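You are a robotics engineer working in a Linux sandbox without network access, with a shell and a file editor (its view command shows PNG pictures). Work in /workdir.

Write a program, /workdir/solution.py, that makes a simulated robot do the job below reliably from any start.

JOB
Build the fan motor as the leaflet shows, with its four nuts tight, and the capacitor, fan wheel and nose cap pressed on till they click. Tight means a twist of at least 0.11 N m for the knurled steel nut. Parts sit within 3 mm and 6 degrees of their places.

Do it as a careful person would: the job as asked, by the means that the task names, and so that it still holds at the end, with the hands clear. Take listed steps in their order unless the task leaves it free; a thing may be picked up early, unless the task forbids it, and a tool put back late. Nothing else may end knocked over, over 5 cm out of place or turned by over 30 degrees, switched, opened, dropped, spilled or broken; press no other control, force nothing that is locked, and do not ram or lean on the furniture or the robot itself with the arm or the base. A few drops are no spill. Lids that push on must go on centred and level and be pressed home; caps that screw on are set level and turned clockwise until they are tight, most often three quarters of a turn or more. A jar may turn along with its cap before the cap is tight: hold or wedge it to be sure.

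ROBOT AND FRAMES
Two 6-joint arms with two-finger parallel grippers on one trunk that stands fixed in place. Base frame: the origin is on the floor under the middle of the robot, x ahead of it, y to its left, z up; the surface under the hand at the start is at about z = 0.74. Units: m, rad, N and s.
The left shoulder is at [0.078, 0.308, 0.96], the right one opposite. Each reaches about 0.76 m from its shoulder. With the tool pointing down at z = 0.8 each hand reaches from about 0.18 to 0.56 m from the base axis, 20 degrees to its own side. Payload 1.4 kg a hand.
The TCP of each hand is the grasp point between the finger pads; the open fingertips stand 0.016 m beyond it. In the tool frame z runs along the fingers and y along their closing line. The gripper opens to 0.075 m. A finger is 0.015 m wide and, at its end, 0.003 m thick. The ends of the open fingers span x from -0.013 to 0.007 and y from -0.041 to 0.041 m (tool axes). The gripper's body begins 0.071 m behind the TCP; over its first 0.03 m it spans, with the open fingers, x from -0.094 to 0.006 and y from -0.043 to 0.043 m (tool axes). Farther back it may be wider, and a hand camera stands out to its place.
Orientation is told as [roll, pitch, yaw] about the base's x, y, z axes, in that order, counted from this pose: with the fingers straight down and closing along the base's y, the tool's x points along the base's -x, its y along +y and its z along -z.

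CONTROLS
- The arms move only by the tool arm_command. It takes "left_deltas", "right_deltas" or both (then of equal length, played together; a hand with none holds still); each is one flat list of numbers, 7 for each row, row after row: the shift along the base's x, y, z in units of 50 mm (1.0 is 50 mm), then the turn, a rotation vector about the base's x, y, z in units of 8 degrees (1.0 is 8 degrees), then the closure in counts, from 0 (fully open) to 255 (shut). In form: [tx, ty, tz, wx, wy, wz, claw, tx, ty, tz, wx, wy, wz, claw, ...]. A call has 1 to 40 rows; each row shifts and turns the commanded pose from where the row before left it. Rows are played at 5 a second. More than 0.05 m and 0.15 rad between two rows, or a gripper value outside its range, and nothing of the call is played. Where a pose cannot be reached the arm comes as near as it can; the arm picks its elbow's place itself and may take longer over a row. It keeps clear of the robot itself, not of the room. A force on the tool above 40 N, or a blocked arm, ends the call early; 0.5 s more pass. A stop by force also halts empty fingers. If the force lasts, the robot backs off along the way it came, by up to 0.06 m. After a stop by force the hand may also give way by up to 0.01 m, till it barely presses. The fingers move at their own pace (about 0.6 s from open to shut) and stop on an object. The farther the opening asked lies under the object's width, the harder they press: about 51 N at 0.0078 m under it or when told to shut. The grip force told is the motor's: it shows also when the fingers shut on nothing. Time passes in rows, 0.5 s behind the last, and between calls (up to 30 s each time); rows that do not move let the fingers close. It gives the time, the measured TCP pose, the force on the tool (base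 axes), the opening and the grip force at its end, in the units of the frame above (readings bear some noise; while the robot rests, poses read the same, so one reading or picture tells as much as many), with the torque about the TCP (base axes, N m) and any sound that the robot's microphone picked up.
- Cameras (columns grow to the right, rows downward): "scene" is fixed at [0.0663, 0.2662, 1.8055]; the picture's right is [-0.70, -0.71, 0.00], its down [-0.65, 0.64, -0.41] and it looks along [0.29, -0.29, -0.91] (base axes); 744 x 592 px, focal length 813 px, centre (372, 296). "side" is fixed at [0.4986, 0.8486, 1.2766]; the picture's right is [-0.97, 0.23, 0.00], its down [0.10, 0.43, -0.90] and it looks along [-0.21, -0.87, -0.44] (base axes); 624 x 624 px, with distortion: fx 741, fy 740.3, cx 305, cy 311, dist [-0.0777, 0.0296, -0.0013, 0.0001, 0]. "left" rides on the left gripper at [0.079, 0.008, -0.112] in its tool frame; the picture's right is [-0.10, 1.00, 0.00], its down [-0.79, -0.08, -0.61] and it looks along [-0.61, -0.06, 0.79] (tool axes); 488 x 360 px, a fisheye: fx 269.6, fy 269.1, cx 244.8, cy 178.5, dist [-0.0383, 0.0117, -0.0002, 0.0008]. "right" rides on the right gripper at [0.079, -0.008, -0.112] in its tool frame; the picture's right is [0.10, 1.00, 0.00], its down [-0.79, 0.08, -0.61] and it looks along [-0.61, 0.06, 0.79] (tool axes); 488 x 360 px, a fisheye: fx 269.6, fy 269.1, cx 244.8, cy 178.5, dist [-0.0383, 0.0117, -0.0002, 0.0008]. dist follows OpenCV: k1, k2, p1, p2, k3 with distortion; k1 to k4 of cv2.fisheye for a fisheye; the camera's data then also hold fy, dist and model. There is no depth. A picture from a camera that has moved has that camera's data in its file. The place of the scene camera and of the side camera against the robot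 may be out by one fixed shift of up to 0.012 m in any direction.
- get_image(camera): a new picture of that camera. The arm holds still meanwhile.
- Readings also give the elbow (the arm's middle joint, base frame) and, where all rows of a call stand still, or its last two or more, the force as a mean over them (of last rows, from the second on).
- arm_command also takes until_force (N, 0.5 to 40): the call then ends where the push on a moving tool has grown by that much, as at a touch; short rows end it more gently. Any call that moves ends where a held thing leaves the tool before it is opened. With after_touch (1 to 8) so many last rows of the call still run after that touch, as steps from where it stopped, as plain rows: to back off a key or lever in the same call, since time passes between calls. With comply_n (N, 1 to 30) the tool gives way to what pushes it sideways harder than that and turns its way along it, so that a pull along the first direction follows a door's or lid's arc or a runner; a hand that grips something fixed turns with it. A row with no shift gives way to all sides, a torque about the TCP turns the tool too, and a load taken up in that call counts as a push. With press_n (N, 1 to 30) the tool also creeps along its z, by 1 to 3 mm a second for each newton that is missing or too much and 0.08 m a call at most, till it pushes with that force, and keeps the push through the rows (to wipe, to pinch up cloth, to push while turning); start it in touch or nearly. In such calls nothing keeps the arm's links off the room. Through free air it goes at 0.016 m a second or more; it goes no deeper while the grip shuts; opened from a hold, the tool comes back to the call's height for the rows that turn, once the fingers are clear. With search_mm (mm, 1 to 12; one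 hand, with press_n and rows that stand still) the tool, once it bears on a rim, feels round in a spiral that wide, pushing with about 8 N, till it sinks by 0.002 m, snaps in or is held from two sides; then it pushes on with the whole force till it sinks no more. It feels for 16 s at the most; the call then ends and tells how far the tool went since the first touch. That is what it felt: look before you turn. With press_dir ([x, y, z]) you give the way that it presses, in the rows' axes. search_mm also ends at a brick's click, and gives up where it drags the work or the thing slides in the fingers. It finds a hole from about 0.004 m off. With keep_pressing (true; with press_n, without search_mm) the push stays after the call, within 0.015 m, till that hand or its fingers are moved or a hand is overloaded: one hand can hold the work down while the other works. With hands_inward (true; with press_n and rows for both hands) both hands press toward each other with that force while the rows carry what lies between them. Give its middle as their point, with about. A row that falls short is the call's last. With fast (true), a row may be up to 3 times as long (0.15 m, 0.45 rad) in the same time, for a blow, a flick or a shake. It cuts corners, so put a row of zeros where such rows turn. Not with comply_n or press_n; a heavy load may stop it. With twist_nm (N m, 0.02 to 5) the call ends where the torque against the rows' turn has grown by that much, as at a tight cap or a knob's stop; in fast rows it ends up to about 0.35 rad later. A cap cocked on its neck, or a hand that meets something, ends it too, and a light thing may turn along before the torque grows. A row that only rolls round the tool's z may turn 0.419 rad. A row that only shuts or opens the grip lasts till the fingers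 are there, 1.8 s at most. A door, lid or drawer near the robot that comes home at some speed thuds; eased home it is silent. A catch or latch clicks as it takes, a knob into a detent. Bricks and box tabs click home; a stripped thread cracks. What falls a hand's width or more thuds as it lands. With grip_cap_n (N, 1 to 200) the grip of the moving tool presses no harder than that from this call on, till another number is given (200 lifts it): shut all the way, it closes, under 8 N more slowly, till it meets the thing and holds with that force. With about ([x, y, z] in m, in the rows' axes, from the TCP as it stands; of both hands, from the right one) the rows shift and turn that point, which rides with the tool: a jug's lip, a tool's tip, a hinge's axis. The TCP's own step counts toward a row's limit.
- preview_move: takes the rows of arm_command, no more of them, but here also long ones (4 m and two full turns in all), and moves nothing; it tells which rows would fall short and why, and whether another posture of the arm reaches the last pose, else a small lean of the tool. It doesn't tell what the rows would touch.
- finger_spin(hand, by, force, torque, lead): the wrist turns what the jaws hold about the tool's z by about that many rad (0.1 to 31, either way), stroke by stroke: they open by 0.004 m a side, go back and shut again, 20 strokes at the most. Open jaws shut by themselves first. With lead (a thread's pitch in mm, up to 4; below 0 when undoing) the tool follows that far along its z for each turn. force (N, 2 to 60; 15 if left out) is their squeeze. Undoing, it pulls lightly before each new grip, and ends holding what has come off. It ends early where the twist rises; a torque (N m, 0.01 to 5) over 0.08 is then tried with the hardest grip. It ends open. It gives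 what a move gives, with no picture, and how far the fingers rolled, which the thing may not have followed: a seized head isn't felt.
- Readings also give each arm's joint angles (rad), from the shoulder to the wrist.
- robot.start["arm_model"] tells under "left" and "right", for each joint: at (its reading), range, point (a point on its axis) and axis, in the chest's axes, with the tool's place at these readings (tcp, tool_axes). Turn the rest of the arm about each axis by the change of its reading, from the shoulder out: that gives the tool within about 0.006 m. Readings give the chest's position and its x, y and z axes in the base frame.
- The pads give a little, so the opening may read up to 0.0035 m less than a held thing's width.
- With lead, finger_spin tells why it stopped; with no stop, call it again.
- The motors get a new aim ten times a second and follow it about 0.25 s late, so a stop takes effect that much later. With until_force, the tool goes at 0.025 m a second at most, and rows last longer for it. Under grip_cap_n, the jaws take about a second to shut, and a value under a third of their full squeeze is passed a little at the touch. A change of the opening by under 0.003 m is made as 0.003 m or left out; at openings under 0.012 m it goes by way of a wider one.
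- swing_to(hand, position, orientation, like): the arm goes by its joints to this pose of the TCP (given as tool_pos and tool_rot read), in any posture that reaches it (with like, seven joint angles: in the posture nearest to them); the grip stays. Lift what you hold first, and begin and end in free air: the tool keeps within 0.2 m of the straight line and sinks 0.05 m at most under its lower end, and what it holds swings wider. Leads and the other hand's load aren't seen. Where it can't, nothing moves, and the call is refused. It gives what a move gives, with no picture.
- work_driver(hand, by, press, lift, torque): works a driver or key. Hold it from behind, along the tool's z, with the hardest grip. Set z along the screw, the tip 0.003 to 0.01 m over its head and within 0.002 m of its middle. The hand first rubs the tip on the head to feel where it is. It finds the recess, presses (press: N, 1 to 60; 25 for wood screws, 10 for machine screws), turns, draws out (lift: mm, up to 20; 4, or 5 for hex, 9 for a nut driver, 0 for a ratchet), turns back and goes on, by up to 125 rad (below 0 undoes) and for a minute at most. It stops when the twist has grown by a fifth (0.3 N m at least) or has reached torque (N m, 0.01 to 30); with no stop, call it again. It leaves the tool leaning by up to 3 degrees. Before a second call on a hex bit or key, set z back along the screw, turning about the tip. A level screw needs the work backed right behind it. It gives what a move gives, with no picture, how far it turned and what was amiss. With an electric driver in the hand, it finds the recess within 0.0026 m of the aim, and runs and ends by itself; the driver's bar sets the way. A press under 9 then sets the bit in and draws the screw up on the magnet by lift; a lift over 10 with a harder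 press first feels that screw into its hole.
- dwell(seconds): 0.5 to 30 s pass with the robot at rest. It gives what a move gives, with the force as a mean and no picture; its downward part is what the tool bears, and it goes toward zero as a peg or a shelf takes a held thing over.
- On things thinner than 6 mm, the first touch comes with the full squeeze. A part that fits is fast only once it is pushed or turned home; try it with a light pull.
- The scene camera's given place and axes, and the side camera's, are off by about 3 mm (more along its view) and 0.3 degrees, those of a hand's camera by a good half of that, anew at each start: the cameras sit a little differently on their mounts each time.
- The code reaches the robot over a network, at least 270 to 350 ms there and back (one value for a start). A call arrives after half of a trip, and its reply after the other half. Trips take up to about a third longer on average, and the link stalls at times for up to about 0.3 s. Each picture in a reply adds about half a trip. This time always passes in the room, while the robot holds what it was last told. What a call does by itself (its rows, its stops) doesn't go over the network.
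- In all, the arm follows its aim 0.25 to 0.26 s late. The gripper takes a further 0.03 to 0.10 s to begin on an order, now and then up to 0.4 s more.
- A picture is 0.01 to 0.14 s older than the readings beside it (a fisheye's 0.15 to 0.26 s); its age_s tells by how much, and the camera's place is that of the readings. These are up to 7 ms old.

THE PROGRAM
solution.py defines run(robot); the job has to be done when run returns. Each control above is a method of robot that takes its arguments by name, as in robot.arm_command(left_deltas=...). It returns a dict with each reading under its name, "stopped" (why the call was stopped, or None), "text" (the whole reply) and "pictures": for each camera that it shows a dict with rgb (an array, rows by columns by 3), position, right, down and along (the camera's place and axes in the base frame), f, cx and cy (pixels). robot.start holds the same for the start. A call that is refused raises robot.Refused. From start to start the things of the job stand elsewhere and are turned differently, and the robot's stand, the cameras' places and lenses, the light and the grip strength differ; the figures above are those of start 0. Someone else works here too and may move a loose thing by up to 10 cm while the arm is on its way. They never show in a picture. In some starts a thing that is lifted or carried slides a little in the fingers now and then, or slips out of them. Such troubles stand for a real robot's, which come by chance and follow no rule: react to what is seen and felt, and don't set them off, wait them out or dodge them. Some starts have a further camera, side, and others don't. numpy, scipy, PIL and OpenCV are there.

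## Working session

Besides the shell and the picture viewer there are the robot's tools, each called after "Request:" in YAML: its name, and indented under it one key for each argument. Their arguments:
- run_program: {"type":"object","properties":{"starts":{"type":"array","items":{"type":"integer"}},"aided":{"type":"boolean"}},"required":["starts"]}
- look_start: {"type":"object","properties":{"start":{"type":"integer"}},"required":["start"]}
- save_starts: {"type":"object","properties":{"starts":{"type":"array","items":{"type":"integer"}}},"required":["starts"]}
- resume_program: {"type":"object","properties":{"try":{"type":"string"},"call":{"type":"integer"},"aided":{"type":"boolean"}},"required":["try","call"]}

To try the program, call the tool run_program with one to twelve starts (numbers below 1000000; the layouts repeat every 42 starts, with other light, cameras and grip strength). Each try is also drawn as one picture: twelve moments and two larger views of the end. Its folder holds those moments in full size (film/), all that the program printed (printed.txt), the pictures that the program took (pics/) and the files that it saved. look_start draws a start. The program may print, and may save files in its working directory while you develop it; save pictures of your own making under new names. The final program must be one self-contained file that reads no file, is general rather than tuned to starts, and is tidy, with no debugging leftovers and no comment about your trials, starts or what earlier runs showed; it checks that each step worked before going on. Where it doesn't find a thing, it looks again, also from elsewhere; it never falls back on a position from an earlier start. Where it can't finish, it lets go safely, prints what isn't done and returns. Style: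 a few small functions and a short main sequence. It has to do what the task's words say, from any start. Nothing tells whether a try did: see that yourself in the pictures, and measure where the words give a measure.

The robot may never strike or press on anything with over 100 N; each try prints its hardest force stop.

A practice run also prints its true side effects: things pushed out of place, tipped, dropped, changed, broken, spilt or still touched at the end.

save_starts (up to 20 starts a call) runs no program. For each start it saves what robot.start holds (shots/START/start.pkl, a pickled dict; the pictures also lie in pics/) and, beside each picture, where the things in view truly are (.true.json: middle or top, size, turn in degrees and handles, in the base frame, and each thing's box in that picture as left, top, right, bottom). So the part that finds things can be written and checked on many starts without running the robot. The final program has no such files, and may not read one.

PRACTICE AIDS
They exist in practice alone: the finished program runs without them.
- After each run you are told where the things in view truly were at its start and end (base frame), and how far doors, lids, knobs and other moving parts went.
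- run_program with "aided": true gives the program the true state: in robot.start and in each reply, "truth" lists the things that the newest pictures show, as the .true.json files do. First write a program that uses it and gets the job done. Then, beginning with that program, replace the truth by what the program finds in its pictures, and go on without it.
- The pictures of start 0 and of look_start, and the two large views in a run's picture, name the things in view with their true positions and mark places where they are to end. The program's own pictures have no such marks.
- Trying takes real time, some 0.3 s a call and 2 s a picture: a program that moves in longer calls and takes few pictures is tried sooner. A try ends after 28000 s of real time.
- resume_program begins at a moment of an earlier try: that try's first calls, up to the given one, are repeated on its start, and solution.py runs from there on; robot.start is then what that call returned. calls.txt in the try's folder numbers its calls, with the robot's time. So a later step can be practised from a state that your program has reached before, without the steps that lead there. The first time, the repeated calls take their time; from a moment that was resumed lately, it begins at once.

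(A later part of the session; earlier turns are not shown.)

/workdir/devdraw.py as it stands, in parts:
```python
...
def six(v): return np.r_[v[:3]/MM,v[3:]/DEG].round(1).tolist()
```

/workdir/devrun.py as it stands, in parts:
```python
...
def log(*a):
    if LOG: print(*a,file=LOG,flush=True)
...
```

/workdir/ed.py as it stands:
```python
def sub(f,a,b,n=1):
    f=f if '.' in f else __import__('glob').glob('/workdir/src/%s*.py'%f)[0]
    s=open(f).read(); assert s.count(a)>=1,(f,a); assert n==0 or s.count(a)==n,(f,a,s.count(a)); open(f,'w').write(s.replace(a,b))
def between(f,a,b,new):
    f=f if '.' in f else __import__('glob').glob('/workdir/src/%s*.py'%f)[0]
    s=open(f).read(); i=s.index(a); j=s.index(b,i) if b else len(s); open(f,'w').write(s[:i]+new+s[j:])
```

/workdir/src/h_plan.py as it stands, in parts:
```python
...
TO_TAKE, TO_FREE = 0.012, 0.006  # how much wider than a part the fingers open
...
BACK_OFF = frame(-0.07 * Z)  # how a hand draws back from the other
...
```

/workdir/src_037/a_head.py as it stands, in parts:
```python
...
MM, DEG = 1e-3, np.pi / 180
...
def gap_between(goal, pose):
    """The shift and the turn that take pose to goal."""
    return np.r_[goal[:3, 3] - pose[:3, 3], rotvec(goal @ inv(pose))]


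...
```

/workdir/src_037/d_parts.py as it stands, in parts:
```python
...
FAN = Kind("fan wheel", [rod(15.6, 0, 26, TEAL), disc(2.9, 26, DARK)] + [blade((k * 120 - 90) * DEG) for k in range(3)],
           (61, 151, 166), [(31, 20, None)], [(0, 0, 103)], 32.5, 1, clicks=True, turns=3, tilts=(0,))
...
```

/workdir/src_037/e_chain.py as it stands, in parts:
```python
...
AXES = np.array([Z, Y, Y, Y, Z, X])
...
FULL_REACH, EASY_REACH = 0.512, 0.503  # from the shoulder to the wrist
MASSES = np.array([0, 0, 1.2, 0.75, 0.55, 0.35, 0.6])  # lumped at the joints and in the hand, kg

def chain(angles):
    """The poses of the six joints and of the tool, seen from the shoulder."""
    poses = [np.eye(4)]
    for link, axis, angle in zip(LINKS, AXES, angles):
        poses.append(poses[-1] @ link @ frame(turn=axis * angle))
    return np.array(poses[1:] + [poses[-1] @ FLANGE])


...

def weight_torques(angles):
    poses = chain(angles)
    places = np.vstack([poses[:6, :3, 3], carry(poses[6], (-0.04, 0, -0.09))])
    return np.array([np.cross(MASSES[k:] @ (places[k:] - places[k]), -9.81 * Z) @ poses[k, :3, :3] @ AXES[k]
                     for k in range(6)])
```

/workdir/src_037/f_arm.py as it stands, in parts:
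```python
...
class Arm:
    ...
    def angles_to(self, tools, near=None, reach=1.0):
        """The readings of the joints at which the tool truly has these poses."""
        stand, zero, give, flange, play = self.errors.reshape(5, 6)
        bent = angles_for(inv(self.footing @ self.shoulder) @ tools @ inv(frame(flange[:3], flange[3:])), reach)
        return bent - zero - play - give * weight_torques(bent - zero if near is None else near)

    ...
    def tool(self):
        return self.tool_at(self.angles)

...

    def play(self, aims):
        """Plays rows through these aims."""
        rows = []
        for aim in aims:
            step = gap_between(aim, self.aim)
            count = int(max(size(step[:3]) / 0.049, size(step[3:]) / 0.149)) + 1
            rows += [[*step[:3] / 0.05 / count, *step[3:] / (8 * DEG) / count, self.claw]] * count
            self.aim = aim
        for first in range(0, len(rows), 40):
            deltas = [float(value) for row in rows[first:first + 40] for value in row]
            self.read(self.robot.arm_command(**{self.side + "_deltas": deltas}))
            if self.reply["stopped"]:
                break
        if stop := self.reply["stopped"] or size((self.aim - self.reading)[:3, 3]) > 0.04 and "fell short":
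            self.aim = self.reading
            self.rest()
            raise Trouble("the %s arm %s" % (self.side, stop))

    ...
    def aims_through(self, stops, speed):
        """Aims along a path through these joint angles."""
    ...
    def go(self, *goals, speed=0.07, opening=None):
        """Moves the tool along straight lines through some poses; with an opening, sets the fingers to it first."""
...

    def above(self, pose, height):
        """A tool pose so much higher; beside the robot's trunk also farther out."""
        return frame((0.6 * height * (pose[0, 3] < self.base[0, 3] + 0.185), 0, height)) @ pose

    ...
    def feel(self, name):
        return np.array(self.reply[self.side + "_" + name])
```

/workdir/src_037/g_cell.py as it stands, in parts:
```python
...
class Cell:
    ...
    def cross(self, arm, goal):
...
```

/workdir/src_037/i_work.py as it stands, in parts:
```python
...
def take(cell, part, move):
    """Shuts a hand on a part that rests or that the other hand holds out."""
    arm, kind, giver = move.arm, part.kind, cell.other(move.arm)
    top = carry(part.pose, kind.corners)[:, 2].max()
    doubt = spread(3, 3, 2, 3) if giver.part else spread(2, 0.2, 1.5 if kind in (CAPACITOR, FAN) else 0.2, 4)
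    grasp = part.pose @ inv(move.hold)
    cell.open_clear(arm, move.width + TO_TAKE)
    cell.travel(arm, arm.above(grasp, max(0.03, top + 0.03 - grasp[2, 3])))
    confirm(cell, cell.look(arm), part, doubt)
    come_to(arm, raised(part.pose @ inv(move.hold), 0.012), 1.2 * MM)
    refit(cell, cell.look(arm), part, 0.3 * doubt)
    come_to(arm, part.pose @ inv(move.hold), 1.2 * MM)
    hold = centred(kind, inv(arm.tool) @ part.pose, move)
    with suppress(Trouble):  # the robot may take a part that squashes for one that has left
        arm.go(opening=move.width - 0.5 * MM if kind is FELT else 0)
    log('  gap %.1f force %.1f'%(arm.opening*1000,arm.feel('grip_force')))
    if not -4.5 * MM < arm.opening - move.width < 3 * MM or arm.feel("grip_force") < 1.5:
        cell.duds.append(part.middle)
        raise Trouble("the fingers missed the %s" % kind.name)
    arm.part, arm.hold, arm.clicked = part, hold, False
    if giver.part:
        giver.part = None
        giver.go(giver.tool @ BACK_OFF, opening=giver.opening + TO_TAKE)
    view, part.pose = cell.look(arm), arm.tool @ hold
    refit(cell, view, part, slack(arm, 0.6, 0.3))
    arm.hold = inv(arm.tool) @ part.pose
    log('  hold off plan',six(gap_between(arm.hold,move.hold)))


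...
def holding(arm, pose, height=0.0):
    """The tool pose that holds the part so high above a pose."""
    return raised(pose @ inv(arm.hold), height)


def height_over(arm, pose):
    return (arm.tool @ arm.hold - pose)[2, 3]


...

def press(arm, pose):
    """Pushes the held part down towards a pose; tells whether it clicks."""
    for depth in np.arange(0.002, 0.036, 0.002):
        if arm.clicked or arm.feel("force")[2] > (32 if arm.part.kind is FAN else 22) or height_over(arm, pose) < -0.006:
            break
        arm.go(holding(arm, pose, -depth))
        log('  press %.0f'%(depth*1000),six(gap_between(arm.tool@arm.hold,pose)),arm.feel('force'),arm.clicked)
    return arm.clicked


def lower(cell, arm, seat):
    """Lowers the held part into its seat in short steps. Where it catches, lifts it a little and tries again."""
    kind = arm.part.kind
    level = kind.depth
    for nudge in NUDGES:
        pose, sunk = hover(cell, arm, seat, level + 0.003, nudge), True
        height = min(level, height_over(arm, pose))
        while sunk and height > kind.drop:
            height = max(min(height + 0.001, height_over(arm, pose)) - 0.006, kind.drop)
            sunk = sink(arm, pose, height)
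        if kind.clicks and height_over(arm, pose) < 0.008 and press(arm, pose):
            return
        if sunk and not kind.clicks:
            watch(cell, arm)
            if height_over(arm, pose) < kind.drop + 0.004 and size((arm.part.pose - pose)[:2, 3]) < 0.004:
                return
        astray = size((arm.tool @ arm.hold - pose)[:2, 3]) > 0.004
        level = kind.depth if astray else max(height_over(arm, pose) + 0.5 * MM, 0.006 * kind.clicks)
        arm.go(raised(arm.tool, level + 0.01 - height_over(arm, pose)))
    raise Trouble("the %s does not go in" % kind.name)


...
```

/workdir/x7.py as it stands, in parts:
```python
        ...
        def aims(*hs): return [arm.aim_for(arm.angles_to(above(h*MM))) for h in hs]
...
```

```bash
cd /workdir && cat > e2.py <<'EOF'
from ed import *
sub('e_chain','''def weight_torques(angles):
    poses = chain(angles)
''','''def push_torques(angles, force):
    """The torques at the joints with which the tool exerts a force."""
    poses = chain(angles)
    return np.array([np.cross(poses[6, :3, 3] - pose[:3, 3], force) @ pose[:3, :3] @ axis for pose, axis in zip(poses, AXES)])


def weight_torques(angles):
    poses = chain(angles)
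''')
sub('e_chain','MASSES = ','GAINS = np.array([300, 300, 300, 15, 10, 10])  # how stiff the joints are, N m per rad\nMASSES = ')
sub('f_arm','''    def play(self, aims):
        """Plays rows through these aims."""''','''    def play(self, aims, behind=0.04):
        """Plays rows through these aims. The tool may end so far behind the last."""''')
sub('f_arm','[:3, 3]) > 0.04 and "fell short"','[:3, 3]) > behind and "fell short"')
sub('f_arm','''    def above(self''','''    def push(self, pose, force):
        """Aims so far beyond a pose that the tool, stopped there, pushes straight down with a force."""
        angles = self.angles_to(pose)
        self.play(self.aims_through(angles + push_torques(angles, -force * Z) / GAINS, 0.07), np.inf)

    def above(self''')
between('i_work','def press(','def lower(','''def press(arm, pose):
    """Pushes the held part down towards a pose, harder and harder, and eases off; tells whether it clicks."""
    goal, most = holding(arm, pose), 31 if arm.part.kind is FAN else 22
    for force in range(3, most + 12, 3):
        if arm.clicked or arm.feel("force")[2] > most or height_over(arm, pose) < -0.004 - force * 0.3 * MM:
            break
        arm.push(goal, force)
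        log('  press %.0f'%force,six(gap_between(arm.tool@arm.hold,pose)),arm.feel('force'),arm.clicked)
    arm.push(goal, 0)
    log('  eased',six(gap_between(arm.tool@arm.hold,pose)),arm.feel('force'),arm.clicked)
    return arm.clicked


''')
sub('i_work','''        giver.go(giver.tool @ BACK_OFF, opening=giver.opening + TO_TAKE)
''','''        with suppress(Trouble):  # the robot may stop it short of its other hand
            giver.go(giver.tool @ BACK_OFF, opening=giver.opening + TO_TAKE)
''')
EOF
python3 e2.py; cat sm.sh; for d in runs/036_start*; do s=${d##*start}; echo "#### $s layout $((s%42))"; grep -h "^=====\|^MOVE\|^TROUBLE\|^FAILED\|  again\|Error" $d/log.txt | sed -e 's/ q \[[^]]*\]//g' -e 's/\.0//g' | cut -c1-190 | head -24; done
```

```text
#!/bin/bash
# sm.sh run [from] [to] : overview
for d in $(ls -dv runs/$1_start*); do echo "#### $d"; sed -n "/===== ${2:-00}/,/===== ${3:-zz}/p" $d/log.txt | grep -E "^(=====|MOVE|TROUBLE|  HEARD|REFUSED|  again)" | sed -E 's/ q \[[^]]*\]//g; s/\.0([],])/\1/g' | cut -c1-${W:-170}; done
#### 211 layout 1
===== 03core
MOVE seat 2.1 core at [35, 223, 18] tilt 0 yaw 164 right head 74 lean 20 -> right head 90 lean 19 
===== 11nut
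TROUBLE no hand can take the nut to its place call 76
  again nut at [-205, -233, -3] tilt 0 yaw 0 q 0.62
MOVE seat 2.9 nut at [-151, -322, 8] tilt 0 yaw 0 right head -89 lean 20 -> right head 29 lean 20 
TROUBLE a nut does not go on its stud call 194
  again nut at [-151, -321, 8] tilt 0 yaw 0 q 0.63
MOVE seat 3.4 nut at [-151, -321, 8] tilt 0 yaw 0 right head -90 lean 20 -> right head 74 lean 20 
TROUBLE a nut does not go on its stud call 317
  again nut at [-153, -317, 8] tilt 0 yaw 0 q 0.61
MOVE mat 26 nut at [-205, -233, -3] tilt 0 yaw 0 right head 0 lean -20 -> right head 0 lean -20 nut at [-50, -240, 8] tilt 0 yaw 0
  again nut at [-49, -239, 8] tilt 0 yaw 0 q 0.70
MOVE seat 2.8 nut at [-49, -239, 8] tilt 0 yaw 0 right head -14 lean 20 -> right head -16 lean 20 
TROUBLE a nut does not go on its stud call 456
  again nut at [-50, -240, 8] tilt 0 yaw 0 q 0.71
MOVE seat 3.5 nut at [-50, -240, 8] tilt 0 yaw 0 right head -14 lean 20 -> right head 118 lean 20 
FAILED Traceback (most recent call last):
    if time.time()-T0>LIMIT['real']: raise RuntimeError('out of real time')
RuntimeError: out of real time
#### 217 layout 7
===== 01capacitor
TROUBLE no hand can take the capacitor to its place call 28
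  again capacitor at [-194, 5, 7] tilt 90 yaw -107 q 0.57
TROUBLE no hand can take the capacitor to its place call 34
  again capacitor at [-194, 6, 5] tilt 52 yaw 71 q 0.53
MOVE mat 27.4 capacitor at [-194, 6, 5] tilt 52 yaw 71 right head -18 lean -15 -> right head 90 lean -32 capacitor at [-150, -20, 11] tilt 70 yaw 180
  again capacitor at [-150, -23, 7] tilt 89 yaw -1 q 0.62
MOVE hand 13.7 capacitor at [-150, -23, 7] tilt 89 yaw -1 left head -91 lean 0 -> left head 0 lean 89 capacitor at [-20, 115, 150] tilt 2 yaw 90
MOVE seat 4 capacitor at [-21, 117, 153] tilt 2 yaw 90 right head 90 lean 20 -> right head 0 lean 17 
TROUBLE the left arm fell short call 90
TROUBLE the left arm fell short call 97
TROUBLE the left arm fell short call 101
TROUBLE the left arm fell short call 105
FAILED Traceback (most recent call last):
    if LIMIT['troubles']<0: raise RuntimeError('too many troubles')
RuntimeError: too many troubles
FAILED Traceback (most recent call last):
    if LIMIT['troubles']<0: raise RuntimeError('too many troubles')
RuntimeError: too many troubles
MOVE mat 29.2 nose cap at [-45, -441, -3] tilt 155 yaw 128 right head -67 lean -15 -> right head 90 lean 15 nose cap at [-130, 0, 9] tilt 125 yaw -64
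TROUBLE the left arm fell short call 111
#### 225 layout 15
===== 03core
MOVE seat 7.5 core at [19, 265, 18] tilt 0 yaw 10 left head -79 lean 40 -> left head -90 lean 40 
===== 11nut
MOVE mat 26.7 nut at [-211, -388, -3] tilt 89 yaw 104 right head -165 lean -20 -> right head -45 lean -19 nut at [-150, -280, 8] tilt 90 yaw -135
TROUBLE the nut lies in another way call 63
MOVE mat 15.5 nut at [-211, -389, -3] tilt 89 yaw -86 right head 3 lean 35 -> right head 44 lean -34 nut at [-150, -280, 10] tilt 19 yaw -44
  again nut at [-146, -278, 8] tilt 0 yaw 0 q 0.73
MOVE seat 2.2 nut at [-146, -278, 8] tilt 0 yaw 0 right head -14 lean 20 -> right head 29 lean 20 
TROUBLE a nut does not go on its stud call 205
  again nut at [-147, -277, 8] tilt 0 yaw 0 q 0.70
MOVE seat 2.7 nut at [-147, -277, 8] tilt 0 yaw 0 right head -14 lean 20 -> right head 72 lean 20 
TROUBLE a nut does not go on its stud call 324
  again nut at [-147, -277, 8] tilt 0 yaw 0 q 0.71
MOVE seat 2.7 nut at [-147, -277, 8] tilt 0 yaw 0 right head -14 lean 20 -> right head -17 lean 20 
TROUBLE a nut does not go on its stud call 444
  again nut at [-147, -278, 9] tilt 0 yaw 0 q 0.70
MOVE seat 3.4 nut at [-147, -278, 9] tilt 0 yaw 0 right head -14 lean 20 -> right head 117 lean 20 
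TROUBLE a nut does not go on its stud call 563
  again nut at [-148, -278, 8] tilt 0 yaw 0 q 0.69
MOVE seat 5 nut at [-148, -278, 8] tilt 0 yaw 0 right head -14 lean 20 -> right head 12 lean 20 
TROUBLE a nut does not go on its stud call 684
FAILED Traceback (most recent call last):
    if LIMIT['troubles']<0: raise RuntimeError('too many troubles')
RuntimeError: too many troubles
#### 228 layout 18
===== 01capacitor
MOVE mat 26.4 capacitor at [-202, -5, 2] tilt 49 yaw 89 right head 0 lean -20 -> right head 90 lean -40 capacitor at [-150, -80, 11] tilt 70 yaw 180
  again capacitor at [-151, -78, 7] tilt 89 yaw 0 q 0.69
MOVE hand 16.3 capacitor at [-151, -78, 7] tilt 89 yaw 0 left head -90 lean 0 -> left head 0 lean 89 capacitor at [-20, 65, 150] tilt 2 yaw 90
TROUBLE the arm does not get there call 61
  again capacitor at [-150, -78, 7] tilt 89 yaw 0 q 0.68
MOVE hand 18.7 capacitor at [-150, -78, 7] tilt 89 yaw 0 left head -90 lean 0 -> left head 0 lean 89 capacitor at [-20, 66, 150] tilt 2 yaw 90
TROUBLE the arm does not get there call 77
  again capacitor at [-151, -78, 7] tilt 89 yaw 0 q 0.69
MOVE mat 19 capacitor at [-151, -78, 7] tilt 89 yaw 0 right head 89 lean 20 -> right head 0 lean 20 capacitor at [50, 120, 7] tilt 90 yaw -90
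  again capacitor at [50, 121, 7] tilt 90 yaw -89 q 0.65
MOVE hand 10.1 capacitor at [50, 121, 7] tilt 90 yaw -89 left head 0 lean 25 -> left head 75 lean -65 capacitor at [-15, 58, 151] tilt 2 yaw -14
MOVE seat 3.3 capacitor at [-18, 57, 146] tilt 3 yaw -15 right head -15 lean 20 -> right head 0 lean 16 
===== 03core
MOVE seat 2.2 core at [75, 226, 17] tilt 0 yaw 78 left head -11 lean 20 -> left head -89 lean 19 
===== 11nut
MOVE mat 25.2 nut at [-133, -424, -3] tilt 89 yaw -24 right head -114 lean -20 -> right head 59 lean 49 nut at [-90, 80, 10] tilt 19 yaw 150
TROUBLE the nut lies in another way call 186
MOVE mat 19.8 nut at [-133, -423, -3] tilt 90 yaw -15 right head -105 lean 35 -> right head 60 lean -35 nut at [-150, -80, 10] tilt 19 yaw 150
TROUBLE the nut lies in another way call 191
MOVE mat 19.5 nut at [-134, -424, -3] tilt 89 yaw -177 right head -87 lean 35 -> right head 60 lean -34 nut at [-150, -80, 10] tilt 20 yaw -29
TROUBLE the nut lies in another way call 196
MOVE mat 17.4 nut at [-134, -423, -3] tilt 90 yaw 179 right head -90 lean -35 -> right head 60 lean 35 nut at [-90, 80, 10] tilt 20 yaw -30
TROUBLE the arm does not get there call 204
#### 235 layout 25
===== 03core
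MOVE mat 9.9 core at [55, 280, 18] tilt 0 yaw 131 left head 41 lean 20 -> left head 15 lean 20 core at [-130, 80, 18] tilt 0 yaw 105
TROUBLE the core is not where it was call 32
  again core at [-20, 327, 18] tilt 0 yaw 139 q 0.64
MOVE mat 9.6 core at [-20, 327, 18] tilt 0 yaw 139 left head 49 lean 20 -> left head 15 lean 20 core at [-130, 80, 18] tilt 0 yaw 105
  again core at [-130, 80, 17] tilt 0 yaw 105 q 0.75
MOVE seat 2.7 core at [-130, 80, 17] tilt 0 yaw 105 right head 15 lean 25 -> right head 90 lean 24 
===== 11nut
MOVE seat 2.7 nut at [-206, -356, -2] tilt 0 yaw 0 right head 0 lean 20 -> right head 30 lean 20 
TROUBLE a nut does not go on its stud call 210
  again nut at [-207, -357, -3] tilt 0 yaw 0 q 0.59
MOVE mat 17.3 nut at [-70, -424, -4] tilt 89 yaw 0 right head -89 lean -25 -> right head 29 lean 44 nut at [-110, -100, 10] tilt 20 yaw 119
  again nut at [-114, -102, 8] tilt 0 yaw 0 q 0.54
MOVE seat 4.2 nut at [-207, -357, -3] tilt 0 yaw 0 right head 0 lean 20 -> right head 60 lean 20 
TROUBLE a nut does not go on its stud call 349
  again nut at [-210, -357, -3] tilt 0 yaw 0 q 0.64
MOVE seat 5.6 nut at [-210, -357, -3] tilt 0 yaw 0 right head 0 lean 15 -> right head 15 lean 15 
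TROUBLE a nut does not go on its stud call 466
  again nut at [-211, -356, -3] tilt 0 yaw 0 q 0.63
MOVE seat 7.5 nut at [-211, -356, -3] tilt 0 yaw 0 right head 29 lean 30 -> right head 90 lean 30 
FAILED Traceback (most recent call last):
    if time.time()-T0>LIMIT['real']: raise RuntimeError('out of real time')
RuntimeError: out of real time
#### 240 layout 30
===== 03core
MOVE seat 2.5 core at [44, 250, 18] tilt 0 yaw 0 left head -90 lean 20 -> left head -90 lean 19 
===== 11nut
TROUBLE no hand can take the nut to its place call 65
  again nut at [-70, -438, -3] tilt 90 yaw -135 q 0.43
MOVE mat 42.5 nut at [-222, -34, -6] tilt 179 yaw 0 right head 0 lean -30 -> right head 90 lean 40 nut at [-90, 120, 9] tilt 110 yaw 89
  again nut at [-88, 120, 8] tilt 89 yaw -175 q 0.42
TROUBLE no hand can take the nut to its place call 100
  again nut at [-217, -204, -3] tilt 90 yaw 78 q 0.54
MOVE mat 27.7 nut at [-217, -204, -3] tilt 90 yaw 78 right head -11 lean -30 -> right head 60 lean 40 nut at [10, 220, 10] tilt 20 yaw 149
TROUBLE the nut lies in another way call 110
MOVE mat 19.9 nut at [-220, -206, -3] tilt 0 yaw 0 right head 0 lean -30 -> right head 60 lean -29 nut at [-150, -100, 8] tilt 0 yaw 60
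  again nut at [-149, -101, 8] tilt 0 yaw 0 q 0.47
MOVE seat 3 nut at [-150, -339, 8] tilt 0 yaw 0 right head -89 lean 20 -> right head 44 lean 20 
TROUBLE a nut does not go on its stud call 255
  again nut at [-150, -337, 8] tilt 0 yaw 0 q 0.65
MOVE seat 3.4 nut at [-150, -337, 8] tilt 0 yaw 0 right head -90 lean 20 -> right head 0 lean 20 
TROUBLE a nut does not go on its stud call 383
  again nut at [-151, -338, 8] tilt 0 yaw 0 q 0.61
MOVE seat 3.5 nut at [-151, -338, 8] tilt 0 yaw 0 right head -89 lean 20 -> right head 90 lean 20 
TROUBLE a nut does not go on its stud call 513
FAILED Traceback (most recent call last):
    if LIMIT['troubles']<0: raise RuntimeError('too many troubles')
RuntimeError: too many troubles
#### 241 layout 31
===== 03core
MOVE mat 9.9 core at [61, 215, 18] tilt 0 yaw 14 left head -15 lean 25 -> left head -75 lean 25 core at [-130, -20, 18] tilt 0 yaw -45
  again core at [-130, -16, 16] tilt 0 yaw 135 q 0.77
MOVE seat 1.8 core at [-130, -16, 16] tilt 0 yaw 135 right head 45 lean 20 -> right head 90 lean 19 
===== 11nut
MOVE mat 23.5 nut at [-215, -302, -3] tilt 89 yaw 99 right head 9 lean -20 -> right head 15 lean 49 nut at [-110, -80, 10] tilt 20 yaw 105
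TROUBLE the nut lies in another way call 87
MOVE mat 24.1 nut at [-215, -303, -3] tilt 90 yaw -87 right head 2 lean 15 -> right head 0 lean 14 nut at [-130, -180, 8] tilt 90 yaw -90
  again nut at [-197, 21, 8] tilt 90 yaw 94 q 0.52
TROUBLE no hand can take the nut to its place call 112
  again nut at [-129, -179, 8] tilt 90 yaw -169 q 0.46
MOVE seat 2.2 nut at [-117, -310, 8] tilt 0 yaw 0 right head -14 lean 20 -> right head 30 lean 19 
===== 12nut
MOVE seat 2.3 nut at [-42, -250, 8] tilt 0 yaw 0 right head -15 lean 20 -> right head 30 lean 20 
TROUBLE a nut does not go on its stud call 269
TROUBLE the right arm stopped in row 20 (right hand): the force on the tool passed its limit at 40 N (the readings are from after the stop); the commanded pose is now the measured one call 2
TROUBLE the right arm stopped in row 4 (right hand): the force on the tool passed its limit at 40 N (the readings are from after the stop); the commanded pose is now the measured one call 27
TROUBLE the right arm stopped in row 4 (right hand): the force on the tool passed its limit at 46 N (the readings are from after the stop); the commanded pose is now the measured one call 28
TROUBLE the right arm stopped in row 4 (right hand): the force on the tool passed its limit at 43 N (the readings are from after the stop); the commanded pose is now the measured one call 28
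TROUBLE the right arm stopped in row 4 (right hand): the force on the tool passed its limit at 46 N (the readings are from after the stop); the commanded pose is now the measured one call 29
FAILED Traceback (most recent call last):
    if LIMIT['troubles']<0: raise RuntimeError('too many troubles')
RuntimeError: too many troubles
FAILED Traceback (most recent call last):
#### 242 layout 32
===== 03core
MOVE seat 2.1 core at [-103, 29, 17] tilt 0 yaw 91 right head 1 lean 20 -> right head 90 lean 19 
===== 11nut
MOVE mat 17.2 nut at [-93, -422, -4] tilt 89 yaw -1 right head -91 lean -25 -> right head 45 lean 44 nut at [-110, -20, 10] tilt 20 yaw 134
  again nut at [-111, -21, 8] tilt 0 yaw 0 q 0.59
MOVE mat 25.2 nut at [-206, -388, -3] tilt 89 yaw 88 right head -1 lean 20 -> right head 90 lean 19 nut at [-110, 60, 8] tilt 90 yaw 180
TROUBLE the nut lies in another way call 87
MOVE mat 23.1 nut at [-207, -388, -3] tilt 90 yaw -93 right head -3 lean 35 -> right head -29 lean -35 nut at [-150, -160, 10] tilt 20 yaw -119
  again nut at [-148, -161, 8] tilt 0 yaw 0 q 0.68
MOVE seat 2.6 nut at [-148, -161, 8] tilt 0 yaw 0 right head 59 lean 20 -> right head 30 lean 20 
TROUBLE a nut does not go on its stud call 220
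  again nut at [-149, -161, 8] tilt 0 yaw 0 q 0.65
MOVE seat 3.9 nut at [-186, 99, 8] tilt 0 yaw 0 right head 104 lean 20 -> right head 75 lean 20 
TROUBLE a nut does not go on its stud call 339
  again nut at [-185, 97, 8] tilt 0 yaw 0 q 0.63
MOVE seat 3.2 nut at [-149, -161, 8] tilt 0 yaw 0 right head 59 lean 20 -> right head -15 lean 20 
TROUBLE a nut does not go on its stud call 449
  again nut at [-150, -161, 8] tilt 0 yaw 0 q 0.62
MOVE seat 4.5 nut at [-185, 97, 8] tilt 0 yaw 0 right head 104 lean 20 -> right head 120 lean 20 
FAILED Traceback (most recent call last):
    if time.time()-T0>LIMIT['real']: raise RuntimeError('out of real time')
RuntimeError: out of real time
#### 246 layout 36
===== 01capacitor
MOVE mat 19.5 capacitor at [-207, -56, 1] tilt 122 yaw -88 right head 1 lean 15 -> right head -45 lean -17 capacitor at [-150, -100, 7] tilt 90 yaw -135
  again capacitor at [-151, -99, 7] tilt 90 yaw -137 q 0.70
MOVE hand 10.4 capacitor at [-151, -99, 7] tilt 90 yaw -137 left head -47 lean 30 -> left head 75 lean -60 capacitor at [-168, 110, 150] tilt 8 yaw -14
MOVE seat 3.9 capacitor at [-168, 112, 144] tilt 8 yaw -14 right head -15 lean 10 -> right head 0 lean 18 
===== 03core
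MOVE mat 12.6 core at [44, 250, 18] tilt 0 yaw 0 left head -29 lean 35 -> left head -60 lean 35 core at [-150, -120, 18] tilt 0 yaw -30
  again core at [-149, -118, 18] tilt 0 yaw 150 q 0.76
MOVE seat 2.3 core at [-149, -118, 18] tilt 0 yaw 150 right head 60 lean 20 -> right head 90 lean 19 
===== 11nut
MOVE seat 4.5 nut at [-221, 68, -4] tilt 0 yaw 0 right head 59 lean 20 -> right head 30 lean 20 
TROUBLE the nut lies in another way call 168
MOVE mat 33.3 nut at [-220, 68, -7] tilt 179 yaw 0 right head 89 lean 40 -> right head -45 lean -30 nut at [-150, -160, 9] tilt 110 yaw -135
  again nut at [-148, -161, 7] tilt 89 yaw -133 q 0.48
MOVE mat 18.9 nut at [-187, 389, -3] tilt 89 yaw -179 left head 90 lean -35 -> left head -45 lean 34 nut at [-90, 120, 10] tilt 19 yaw 45
TROUBLE the fingers missed the nut call 200
  again none q 0.48
MOVE seat 2.2 nut at [-98, -304, 8] tilt 0 yaw 0 right head -15 lean 20 -> right head 30 lean 19 
===== 12nut
MOVE seat 2.9 nut at [-98, -440, -3] tilt 0 yaw 0 right head -29 lean 20 -> right head 44 lean 20 
TROUBLE the nut is not where it was call 339
  again nut at [-170, -468, -2] tilt 0 yaw 0 q 0.64
MOVE seat 2.9 nut at [-170, -468, -2] tilt 0 yaw 0 right head -44 lean 20 -> right head 44 lean 20 
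TROUBLE a nut does not go on its stud call 450
#### 268 layout 16
===== 01capacitor
MOVE mat 22.4 capacitor at [-208, 129, 1] tilt 66 yaw 90 left head 0 lean -25 -> left head 90 lean -28 capacitor at [10, 280, 11] tilt 70 yaw 180
  again capacitor at [11, 281, 7] tilt 89 yaw 0 q 0.65
MOVE hand 12 capacitor at [11, 281, 7] tilt 89 yaw 0 left head 90 lean 20 -> left head 75 lean -69 capacitor at [-15, 59, 149] tilt 2 yaw -14
MOVE seat 2.5 capacitor at [-14, 60, 146] tilt 2 yaw -14 right head -14 lean 20 -> right head 0 lean 17 
===== 03core
MOVE seat 2.3 core at [77, 211, 18] tilt 0 yaw 19 left head -70 lean 20 -> left head -89 lean 20 
===== 11nut
MOVE mat 18.4 nut at [-204, -362, -3] tilt 0 yaw 0 right head 0 lean -20 -> right head 0 lean -19 nut at [-150, -200, 8] tilt 0 yaw 0
  again nut at [-151, -201, 8] tilt 0 yaw 0 q 0.69
MOVE seat 3.4 nut at [-151, -201, 8] tilt 0 yaw 0 right head 90 lean 20 -> right head 30 lean 20 
===== 12nut
MOVE seat 2.8 nut at [-93, -156, 8] tilt 0 yaw 0 right head 59 lean 20 -> right head 45 lean 20 
TROUBLE a nut does not go on its stud call 388
  again nut at [-93, -156, 8] tilt 0 yaw 0 q 0.62
MOVE seat 3.3 nut at [-100, -287, 8] tilt 0 yaw 0 right head -59 lean 20 -> right head 89 lean 20 
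TROUBLE a nut does not go on its stud call 502
  again nut at [-100, -288, 8] tilt 0 yaw 0 q 0.69
MOVE seat 3.2 nut at [-100, -288, 8] tilt 0 yaw 0 right head -59 lean 20 -> right head 0 lean 20 
FAILED Traceback (most recent call last):
    if time.time()-T0>LIMIT['real']: raise RuntimeError('out of real time')
RuntimeError: out of real time
```

```bash
cd /workdir && grep -v "look q" runs/036_start241/log.txt | awk '/does not go on its stud call 269/{f=1} f' | cut -c1-200 | head -20; grep -v "look q" runs/036_start241/log.txt | grep -B14 "does not go on its stud call 269" | cut -c1-200; cat src/e_find.py
```

```text
TROUBLE a nut does not go on its stud call 269
CHECKPOINT trouble269 call 269 t 604.2 real 1443 cpu 152
   cross ends [16. 20.] margin 2.0 top 0.167
TROUBLE the right arm stopped in row 20 (right hand): the force on the tool passed its limit at 40 N (the readings are from after the stop); the commanded pose is now the measured one call 274
CHECKPOINT trouble274 call 274 t 614.1 real 1471 cpu 153
   cross ends [20. 20.] margin 2.0 top 0.103
TROUBLE the right arm stopped in row 4 (right hand): the force on the tool passed its limit at 40 N (the readings are from after the stop); the commanded pose is now the measured one call 279
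CHECKPOINT trouble279 call 279 t 620.5 real 1487 cpu 153
   cross ends [20. 20.] margin 2.0 top 0.089
TROUBLE the right arm stopped in row 4 (right hand): the force on the tool passed its limit at 46 N (the readings are from after the stop); the commanded pose is now the measured one call 284
CHECKPOINT trouble284 call 284 t 626.8 real 1506 cpu 153
   cross ends [20. 20.] margin 2.0 top 0.090
TROUBLE the right arm stopped in row 4 (right hand): the force on the tool passed its limit at 43 N (the readings are from after the stop); the commanded pose is now the measured one call 289
CHECKPOINT trouble289 call 289 t 633.1 real 1525 cpu 153
   cross ends [20. 20.] margin 2.0 top 0.090
TROUBLE the right arm stopped in row 4 (right hand): the force on the tool passed its limit at 46 N (the readings are from after the stop); the commanded pose is now the measured one call 294
CHECKPOINT trouble294 call 294 t 639.4 real 1547 cpu 153
FAILED Traceback (most recent call last):
  File "solution.py", line 1617, in install
    clear_hands(cell)
  nut rubbed [0.7, 2.4, 6.2, 1.0, -0.1, -0.1] [ 4.2 -0.5  9.8]
  nut turned [2.2, 2.6, 6.3, 1.4, -0.3, -46.0] [-6.4 -5.4  6.7]
  tug 4.5 [-1.6, 3.6, 2.2, -0.2, -0.5, -0.8] [-3.8 -5.9 -4.6]
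   motor q 0.39 n 790 [0.2, 0.2, 0.0, -0.0, 0.0, -0.3] [0.8, -0.5, 0.0, 0.0, -0.0, -1.1]
  watch firm 0.57 n 42 [0.1, 0.1, 0.4, 0.0, 0.0, 0.0] slid 0.66 [0.0, 0.0, 0.7, -0.6, 1.1, -0.2]
   settle [4.5, 0.1, 0.3] lead [ 0.1 -0.2  1.3 -2.5 -1.4 -0.9]
   motor q 0.42 n 803 [0.2, 0.2, 0.0, -0.0, 0.0, 0.1] [1.0, -0.3, 0.0, 0.0, -0.0, -1.4]
  watch firm 0.62 n 42 [0.1, 0.0, 0.1, -0.0, 0.1, -0.0] slid 0.66 [-0.0, -0.0, 0.3, -0.5, 1.1, -0.3]
   settle [3.9, 1.3, 0.2] lead [-0.3  0.3  0.6 -2.5 -1.4 -1.2]
  hover [3. 0.] [-4.1, -1.4, 7.7, -0.1, 0.9, -0.0]
  nut down   [-4.1, -1.8, 6.4, 0.2, 0.8, 0.0] [-3.2  0.4 17.3]
  nut rubbed [-4.0, -0.6, 6.0, 0.4, 1.0, 0.3] [-1.4 -0.6 16.6]
  nut turned [-2.0, -2.1, 5.7, -0.5, 0.2, -44.7] [-2.1  0.5 14.8]
  tug 4.8 [-1.4, 3.8, 2.6, -0.4, -0.6, 0.2] [3.7 1.3 2.4]
TROUBLE a nut does not go on its stud call 269
# ---------------------------------------------------------------- finding parts

GRID = np.moveaxis(np.mgrid[-0.24:0.13:0.002, -0.52:0.42:0.002, 0:1][..., 0], 0, -1)
SURE, LIKELY = 0.52, 0.38  # the qualities of a fit from which a part counts as found, and as worth a closer look
TWO_ENDED = CAPACITOR, NUT  # parts whose ends look much alike
STANDS = {FELT: frame((-0.01, 0.14, 0.008)), PLATE: frame((0.06, -0.17, 0.01)), CAPACITOR: frame((-0.04, -0.155, 0.002))}


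def floor_at(points):
    """The height of the mat, or of the table beside it."""
    low, high = np.array(MAT).T * MM
    return np.where(((points[..., :2] > low) & (points[..., :2] < high)).all(-1), 0, TABLE)


def likeness(colours, tint):
    """How close colours are to a tint; without one, their brightness."""
    ratio = np.log((colours + 15) / (np.array(tint or (150, 150, 150), np.float32) + 15))
    light = ratio.mean(-1)
    return np.exp(-(light / 0.5) ** 2 - ((ratio - light[..., None]) ** 2).sum(-1) / 0.25 ** 2) if tint else light


def bare(view, known):
    """The pixels of a view that show the mat or the table and none of the known bodies."""
    height, width = view.rgb.shape[:2]
    rays = view.rays(np.moveaxis(np.mgrid[1.5:height:4, 1.5:width:4][::-1], 0, -1))
    ends, below = (view.eye + rays * (view.eye[2] - z) / np.maximum(-rays[..., 2:], 0.1) for z in (0, TABLE))
    free = ((below > GRID[0, 0]) & (below < GRID[-1, -1]))[..., :2].all(-1) & (rays[..., 2] < -0.1)
    free[free] = ~hidden(view.hand + known, view.eye, ends[free])
    return cv2.erode(cv2.resize(free.astype(np.float32), (width, height)), np.ones((5, 5)))


def standing_out(values, seen, width, tinted):
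    """Where a map has a patch of this width: one of a tint, else one with edges all round."""
    def mean(of, scale=1):
        return cv2.GaussianBlur(seen * of, (0, 0), scale * width) / (cv2.GaussianBlur(seen, (0, 0), scale * width) + 0.05)

    if tinted:
        return mean(values) - 0.7 * mean(values, 2.5)
    dx, dy = np.gradient(values)
    xx, yy, xy = mean(dx * dx), mean(dy * dy), mean(dx * dy)
    return np.sqrt(np.abs(xx + yy - np.hypot(xx - yy, 2 * xy)))


def spots(views, kind, tilt, known):
    """The places where a patch of this kind's size and colour stands out, best first."""
    points = GRID + Z * (floor_at(GRID)[..., None] + carry(resting(kind, 0 * Z, tilt, 0), kind.middle))
    width, maps = 0.6 * kind.radius / 0.002, []
    for view in views:
        pixels = view.project(points).astype(np.float32)
        seen = cv2.erode(view.shows(points) * np.floor(cv2.remap(bare(view, known), pixels, None, cv2.INTER_NEAREST)), None)
        weight = cv2.GaussianBlur(seen, (0, 0), width) ** 2 / np.linalg.norm(points - view.eye, axis=-1) ** 4
        maps.append((weight * standing_out(likeness(view.colours(pixels), kind.tint), seen, width, kind.tint), weight))
    total, weight = np.sum(maps, axis=0)
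    score = total / (weight + 10)
    peaks = (score == cv2.dilate(score, np.ones((2 * round(width) + 1,) * 2))) & (score > 0)
    return points[peaks][np.argsort(-score[peaks])]


def resting(kind, spot, tilt, yaw):
    """The pose of a part that touches the floor at a spot, tilted and turned by so many degrees."""
    pose = frame(turn=Z * yaw * DEG) @ frame(turn=X * tilt * DEG) @ frame(-kind.middle)
    return frame(spot - Z * carry(pose, kind.corners)[:, 2].min()) @ pose


def tipped(kind, pose, angle):
    """The pose of a lying part that has tipped by an angle over the mat's edge."""
    middle, points = carry(pose, kind.middle), np.vstack([solid.edges[:, 0] for solid in kind.solids])
    outward = unit(np.sign(floor_at(middle - 0.02 * np.eye(3)) - floor_at(middle + 0.02 * np.eye(3))))
    pose = twist(np.r_[0, 0, 0, angle * np.cross(Z, outward)], middle) @ pose
    return raised(pose, (floor_at(carry(pose, points)) - carry(pose, points)[:, 2]).max())


def rests(kind, spot, lying):
    """The poses in which a part may stand or lie at a spot, each with its doubt."""
    long = lying and kind is ROTOR
    reach = 8 if long else 2.5 + 0.1 * kind.radius / MM
    floors = set(floor_at(spot + 0.5 * kind.radius * COMPASS))
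    turns, step = (1, 15 if long else 45) if lying else (kind.turns, 30)
    spin = min(step / 1.5, 20) if turns < ROUND else 0.1
    for tilt, floor in itertools.product(kind.tilts, floors):
        for yaw in np.arange(0, 359 / turns, step) if lying == bool(tilt % 180) else []:
            pose = resting(kind, np.array([*spot[:2], floor]), tilt, yaw)
            if kind is CAPACITOR and floor < 0:
                yield tipped(kind, pose, 0.48), spread(reach, 3, 7, spin)
            elif kind in (FELT, PLATE, FAN, CORE):  # these may lie half on something
                yield from ((pose, spread(reach, 4, lean, spin)) for lean in (3, 12))
            else:
                yield pose, spread(reach, 0.5, 12 if tilt % 90 else 0.5, spin)


def facing(views, point):
    """The nearest views that show a point."""
    near = [view for view in views if view.shows(point) and not hidden(view.hand, view.eye, point[None])[0]]
    return sorted(near, key=lambda view: size(view.eye - point))[:4]


def match(views, kind, guesses, known):
    """A part of this kind in the pose that fits best, from these guesses."""
    best = Part(kind, None)
    for pose, doubt in guesses:
        middle = carry(pose, kind.middle)
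        fit = Fit(facing(views, middle), [(kind.solids, pose)], doubt, middle, known, 100)
        best = max(best, Part(kind, fit.motion @ pose, fit), key=lambda part: part.quality)
    return best


def belief(views, part, known):
    """The quality of a part's fit; less where it lacks its tint or, if it has none, edges on one side."""
    kind, solid = part.kind, part.kind.solids[0]
    if not part.quality:
        return 0
    if not kind.tint:
        return min(part.quality, 1.65 * part.fit.weakest)
    points, tints = carry(part.pose, solid.centre + 0.85 * (solid.points - solid.centre)), [0]
    for view in facing(views, part.middle):
        seen = view.shows(points) & ~hidden(known + view.hand, view.eye, points)
        tints += list(likeness(view.colours(view.project(points)), kind.tint)[seen])
    return part.quality * min(np.percentile(tints, 75) / 0.4, 1)


def turn_round(views, part, doubt, known, margin):
    """Takes a part to lie end for end, if that fits better by a margin; tells whether it does."""
    kind = part.kind
    twin = part.pose @ twist(np.r_[0, 0, 0, np.pi, 0, 0], kind.middle)
    twin = raised(twin, carry(part.pose, kind.corners)[:, 2].min() - carry(twin, kind.corners)[:, 2].min())
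    own, other = (match(views, kind, [(pose, doubt)], known) for pose in (part.pose, twin))
    if kind is NUT:
        margin -= 0.05 * part.pose[2, 2]  # an upturned nut fits the upright outline nearly as well as its own
    log('  ends',kind.name,*['%.2f %.1f |'%(p.quality,p.fit.evidence) for p in (own,other) if p.fit])
    if turned := other.quality > max(own.quality + margin, LIKELY) and (not own.fit or other.fit.evidence > own.fit.evidence):
        part.pose = other.pose
    return turned


def identify(views, kind, spot, known):
    """The part of this kind that fits best at a spot."""
    found = [match(views, kind, rests(kind, spot, False), known)]
    if found[0].quality < SURE + 0.05:
        found.append(match(views, kind, rests(kind, spot, True), known))
    best = max(found, key=lambda part: part.quality)
    if 0.25 < best.quality < SURE + 0.05 and size((best.middle - spot)[:2]) > 2 * MM:
        found += [match(views, kind, rests(kind, best.middle, lying), known) for lying in (False, True)]
    best = max(found, key=lambda part: part.quality)
    best.quality = belief(views, best, known)
    return best


def seek(views, kind, count, known, hard, duds, near):
    """Up to so many parts of a kind that the views show beside the known bodies, anywhere or near a point.
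    With hard, faint ones count too, except at duds."""
    found, places = [], list(spots(views, kind, kind.tilts[hard % len(kind.tilts)], known))
    if near is not None:
        places = [near] + [spot for spot in places if size(spot - near) < 0.14]
    places = places[:count + (7 if hard else 3)]
    if kind in STANDS:
        part = match(views, kind, [(STANDS[kind], spread(2, 1, 2, 5))], known)
        if part.quality > (LIKELY if hard else 0.45) and size((part.pose - STANDS[kind])[:2, 3]) < 3 * MM:
            return [part]
        places.append(STANDS[kind][:3, 3])
    for spot in places:
        if sum(p.quality > SURE for p in found) < count and all(size((spot - p.middle)[:2]) > 2 * kind.radius for p in found):
            part = identify(views, kind, spot, known)
            faint = hard and part.quality > LIKELY and all(size(part.middle - dud) > 1.5 * kind.radius for dud in duds)
            if (part.quality > SURE or faint) and Obstacles(known + [p.body for p in found]).clear_of(part.middle):
                found.append(part)
                if kind in TWO_ENDED:
                    turn_round(views, part, spread(1, 0.3, 1, 1), known, 0)
    return sorted(found, key=lambda part: -part.quality)[:count]


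def seek_all(views, wanted, known, duds, near=None):
    """The parts of the wanted kinds: first those that are plain to see, then the rest."""
    found = []
    for hard, kind in itertools.product((False, True), (PLATE, FELT, FAN, CORE, BUSH, COLLAR, CAPACITOR, SLEEVE, NUT, ROTOR, NOSE)):
        if count := wanted.count(kind) - sum(part.kind is kind for part in found):
            found += seek(views, kind, count, known + [part.body for part in found], hard, duds, near)
    return found
```

```bash
cd /workdir && cat src/c_vision.py | sed -n '55,151p'; grep -n "motor q" runs/037_start81/log.txt | awk -F'motor q ' '{print $2}' | cut -c1-4 | tr '\n' ' '; for s in 59 62 63 64 66 71 75 79; do echo; grep -h "motor q" runs/037_start$s/log.txt | awk '{print $3}' | sort -n | head -12 | tr '\n' ' '; done
```

```text
        return found.reshape(*pixels.shape[:-1], 3)

    def outline(self, bodies, others):
        """Points some 3 pixels apart on the visible edges of the bodies, with their normals and keys."""
        placed = [(s, pose) for solids, pose in bodies for s in solids if s.key is not UNSEEN]
        edges = np.vstack([s.edges @ pose[:3, :3].T + np.outer((1, 0, 0, 0), pose[:3, 3]) for s, pose in placed])
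        keys = np.vstack([np.tile(s.key, (len(s.edges), 1)) for s, _ in placed])
        points = edges[:, 0]
        facing = np.einsum("nkj,nj->nk", edges[:, 2:], self.eye - points) > 0
        crease = facing.all(1) & ((edges[:, 2] * edges[:, 3]).sum(1) < 0.6) & ~keys.any(1)
        keep = np.flatnonzero(((facing[:, 0] != facing[:, 1]) | crease) & self.shows(points))
        along = self.project(points[keep] + edges[keep, 1]) - self.project(points[keep])
        spaced = np.diff(np.cumsum(np.linalg.norm(along, axis=1)) // 3, prepend=0) > 0
        keep, along = keep[spaced], along[spaced]
        seen = ~hidden(bodies + others + self.hand, self.eye, points[keep])
        keep, normals = keep[seen], unit(along[seen]) @ [[0, 1], [-1, 0]]
        outward = self.project(points[keep] + MM * (edges[keep, 2] + edges[keep, 3])) - self.project(points[keep])
        return points[keep], normals * np.where((normals * outward).sum(1) < 0, -1, 1)[:, None], keys[keep]

    def edges_near(self, points, normals, keys, reach):
        """The strongest colour steps along each normal: their offsets in pixels and their weights."""
        steps = np.arange(-reach - 1.5, reach + 1.6, 0.5)
        lines = self.project(points)[:, None] + steps[:, None] * normals[:, None]
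        sideways = (normals @ [[0, 1], [-1, 0]])[:, None]
        colour = sum(self.colours(lines + k * sideways) for k in (-1.2, 0, 1.2)) / 3
        change = colour[:, :-4] - colour[:, 4:]
        light = change.mean(2, keepdims=True)
        plain = np.sqrt(light[..., 0] ** 2 + 4 * ((change - light) ** 2).sum(2))
        strength = np.where(keys.any(1)[:, None], np.einsum("nsj,nj->ns", change, keys), plain)
        left, mid, right = strength[:, :-2], strength[:, 1:-1], strength[:, 2:]
        faint = FAINT * np.clip((colour[:, 3:-3].mean(2) + 20) / 120, 0.6, 1)
        weight = np.where((mid >= left) & (mid > right) & (mid > 0), mid ** 2 / (mid ** 2 + faint ** 2), 0)
        offset = steps[3:-3] + np.clip(0.25 * (left - right) / np.minimum(left - 2 * mid + right, -1e-6), -0.25, 0.25)
        best = np.argsort(-weight, axis=1)[:, :4]
        return np.take_along_axis(offset, best, 1), np.take_along_axis(weight, best, 1)


def best_step(slopes, offsets, weights, start, tries):
    """The step, in units of its doubt, that puts most outline points on edges; with its information."""
    steps = start + RANDOM.normal(size=(tries, 6)) * (np.arange(tries) > 0)[:, None]
    offsets = offsets + (slopes @ start)[:, None]
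    widest = np.clip(0.5 * np.median(np.linalg.norm(slopes, axis=1)), 1.0, 5.0) if tries > 1 else 1.0
    trust = min(0.4, 4 / np.sqrt(len(slopes)))
    squares = (slopes[:, :, None] * slopes[:, None]).reshape(-1, 36)
    for k, width in enumerate(np.r_[np.geomspace(widest, 0.7, 7), 0.6, 0.6, 0.6]):
        miss = (offsets - (steps @ slopes.T)[..., None]).astype(np.float32)
        match = weights * np.exp(-0.5 * (miss / np.float32(width)) ** 2)
        total = match.sum(2) + 0.3
        score = trust * np.log(total / 0.3).sum(1) - 0.5 * (steps ** 2).sum(1)
        keep = np.argsort(-score)[:32 - 3 * k]
        steps, miss, match, total = steps[keep], miss[keep], match[keep], total[keep]
        info = ((1 - 0.3 / total) @ squares).reshape(-1, 6, 6) * trust / width ** 2
        pull = ((match * miss).sum(2) / total) @ slopes * trust / width ** 2 - steps
        steps = steps + np.linalg.solve(info + np.eye(6), pull[..., None])[..., 0]
    return steps[0], info[0], np.minimum(total[0] - 0.3, 1)


class Fit:
    """The motion that lays some bodies on their edges in the views; doubt is its covariance about a centre.

    quality is the share of their visible outline that lies on edges, weakest that share on their worst
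    side, count the number of outline points, info the inverse covariance that the pictures alone give.
    """

    def __init__(self, views, bodies, doubt, centre, others=(), tries=300):
        self.motion, self.step, self.info = np.eye(4), np.zeros(6), np.zeros((6, 6))
        self.quality = self.weakest = self.count = 0
        root = np.linalg.cholesky(doubt)
        for first in (True, False, False):
            rows = [self.measure(view, view.outline(moved(self.motion, bodies), list(others)), centre, root, first)
                    for view in views]
            if not any(rows):
                return
            slopes, sides, offsets, weights = (np.vstack(column) for column in zip(*filter(None, rows)))
            step, info, match = best_step(slopes, offsets, weights, inv(root) @ self.step, tries if first else 1)
            self.step, self.info = root @ step, inv(root).T @ info @ inv(root)
            self.motion = twist(self.step, centre)
            self.quality, self.count = float(match.mean()), len(match)
            self.weakest = ((match @ sides + 0.3) / (sides.sum(0) + 1)).min()

    @property
    def evidence(self):
        """How many more outline points lie on edges than would by chance."""
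        return (self.quality - 0.2) * self.count

    def measure(self, view, outline, centre, root, wide):
        points, normals, keys = outline
        if len(points) < 4:
            return None
        pixels = view.project(points)
        slope = np.stack([((view.project(points + 1e-5 * a) - pixels) * normals).sum(1) / 1e-5 for a in np.eye(3)], 1)
        slopes = np.c_[slope, np.cross(points - centre - self.step[:3], slope)] @ root
        reach = np.clip(2.5 * np.percentile(np.linalg.norm(slopes, axis=1), 80) + 2, 3, 45) if wide else 3
        sides = np.maximum(unit(np.cross(points - view.eye, points - centre - self.step[:3]) * (1, 1, 0)) @ COMPASS.T, 0) ** 4
        return (slopes, sides, *view.edges_near(points, normals, keys, round(reach)))


0.64 0.61 0.59 0.58 0.56 0.60 0.61 0.68 0.63 0.60 0.64 0.59 0.50 0.48 0.45 0.56 0.62 0.62 0.58 0.52 0.61 0.59 0.57 0.62 0.65 0.65 0.56 0.57 0.53 0.51 0.48 0.54 0.56 0.58 0.56 0.57 0.54 0.54 0.51 0.53 0.60 0.57 0.53 0.57 0.61 0.58 0.58 0.56 0.58 0.60 0.60 0.53 0.54 0.52 0.54 0.54 0.55 0.57 0.55 0.55 0.59 0.57 0.60 0.60 0.57 0.58 0.59 0.58 0.52 0.53 0.51 0.48 0.54 0.54 0.50 0.51 0.17 0.35 0.17 0.17 0.18 0.17 0.21 0.23 0.21 0.16 0.17 
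0.27 0.42 0.43 0.44 0.45 0.46 0.46 0.46 0.46 0.46 0.46 0.46 
0.47 0.49 0.49 0.50 0.50 0.50 0.50 0.50 0.51 0.51 0.51 0.51 
0.46 0.49 0.50 0.50 0.51 0.51 0.52 0.52 0.52 0.52 0.53 0.53 
0.42 0.44 0.44 0.45 0.45 0.46 0.46 0.48 0.48 0.49 0.49 0.49 
0.47 0.51 0.51 0.51 0.51 0.51 0.52 0.52 0.52 0.53 0.53 0.53 
0.32 0.38 0.42 0.45 0.45 0.45 0.45 0.46 0.46 0.46 0.46 0.47 
0.44 0.47 0.48 0.48 0.48 0.48 0.48 0.48 0.49 0.49 0.49 0.49 
0.47 0.47 0.48 0.48 0.48 0.49 0.49 0.49 0.49 0.49 0.49 0.50 
```

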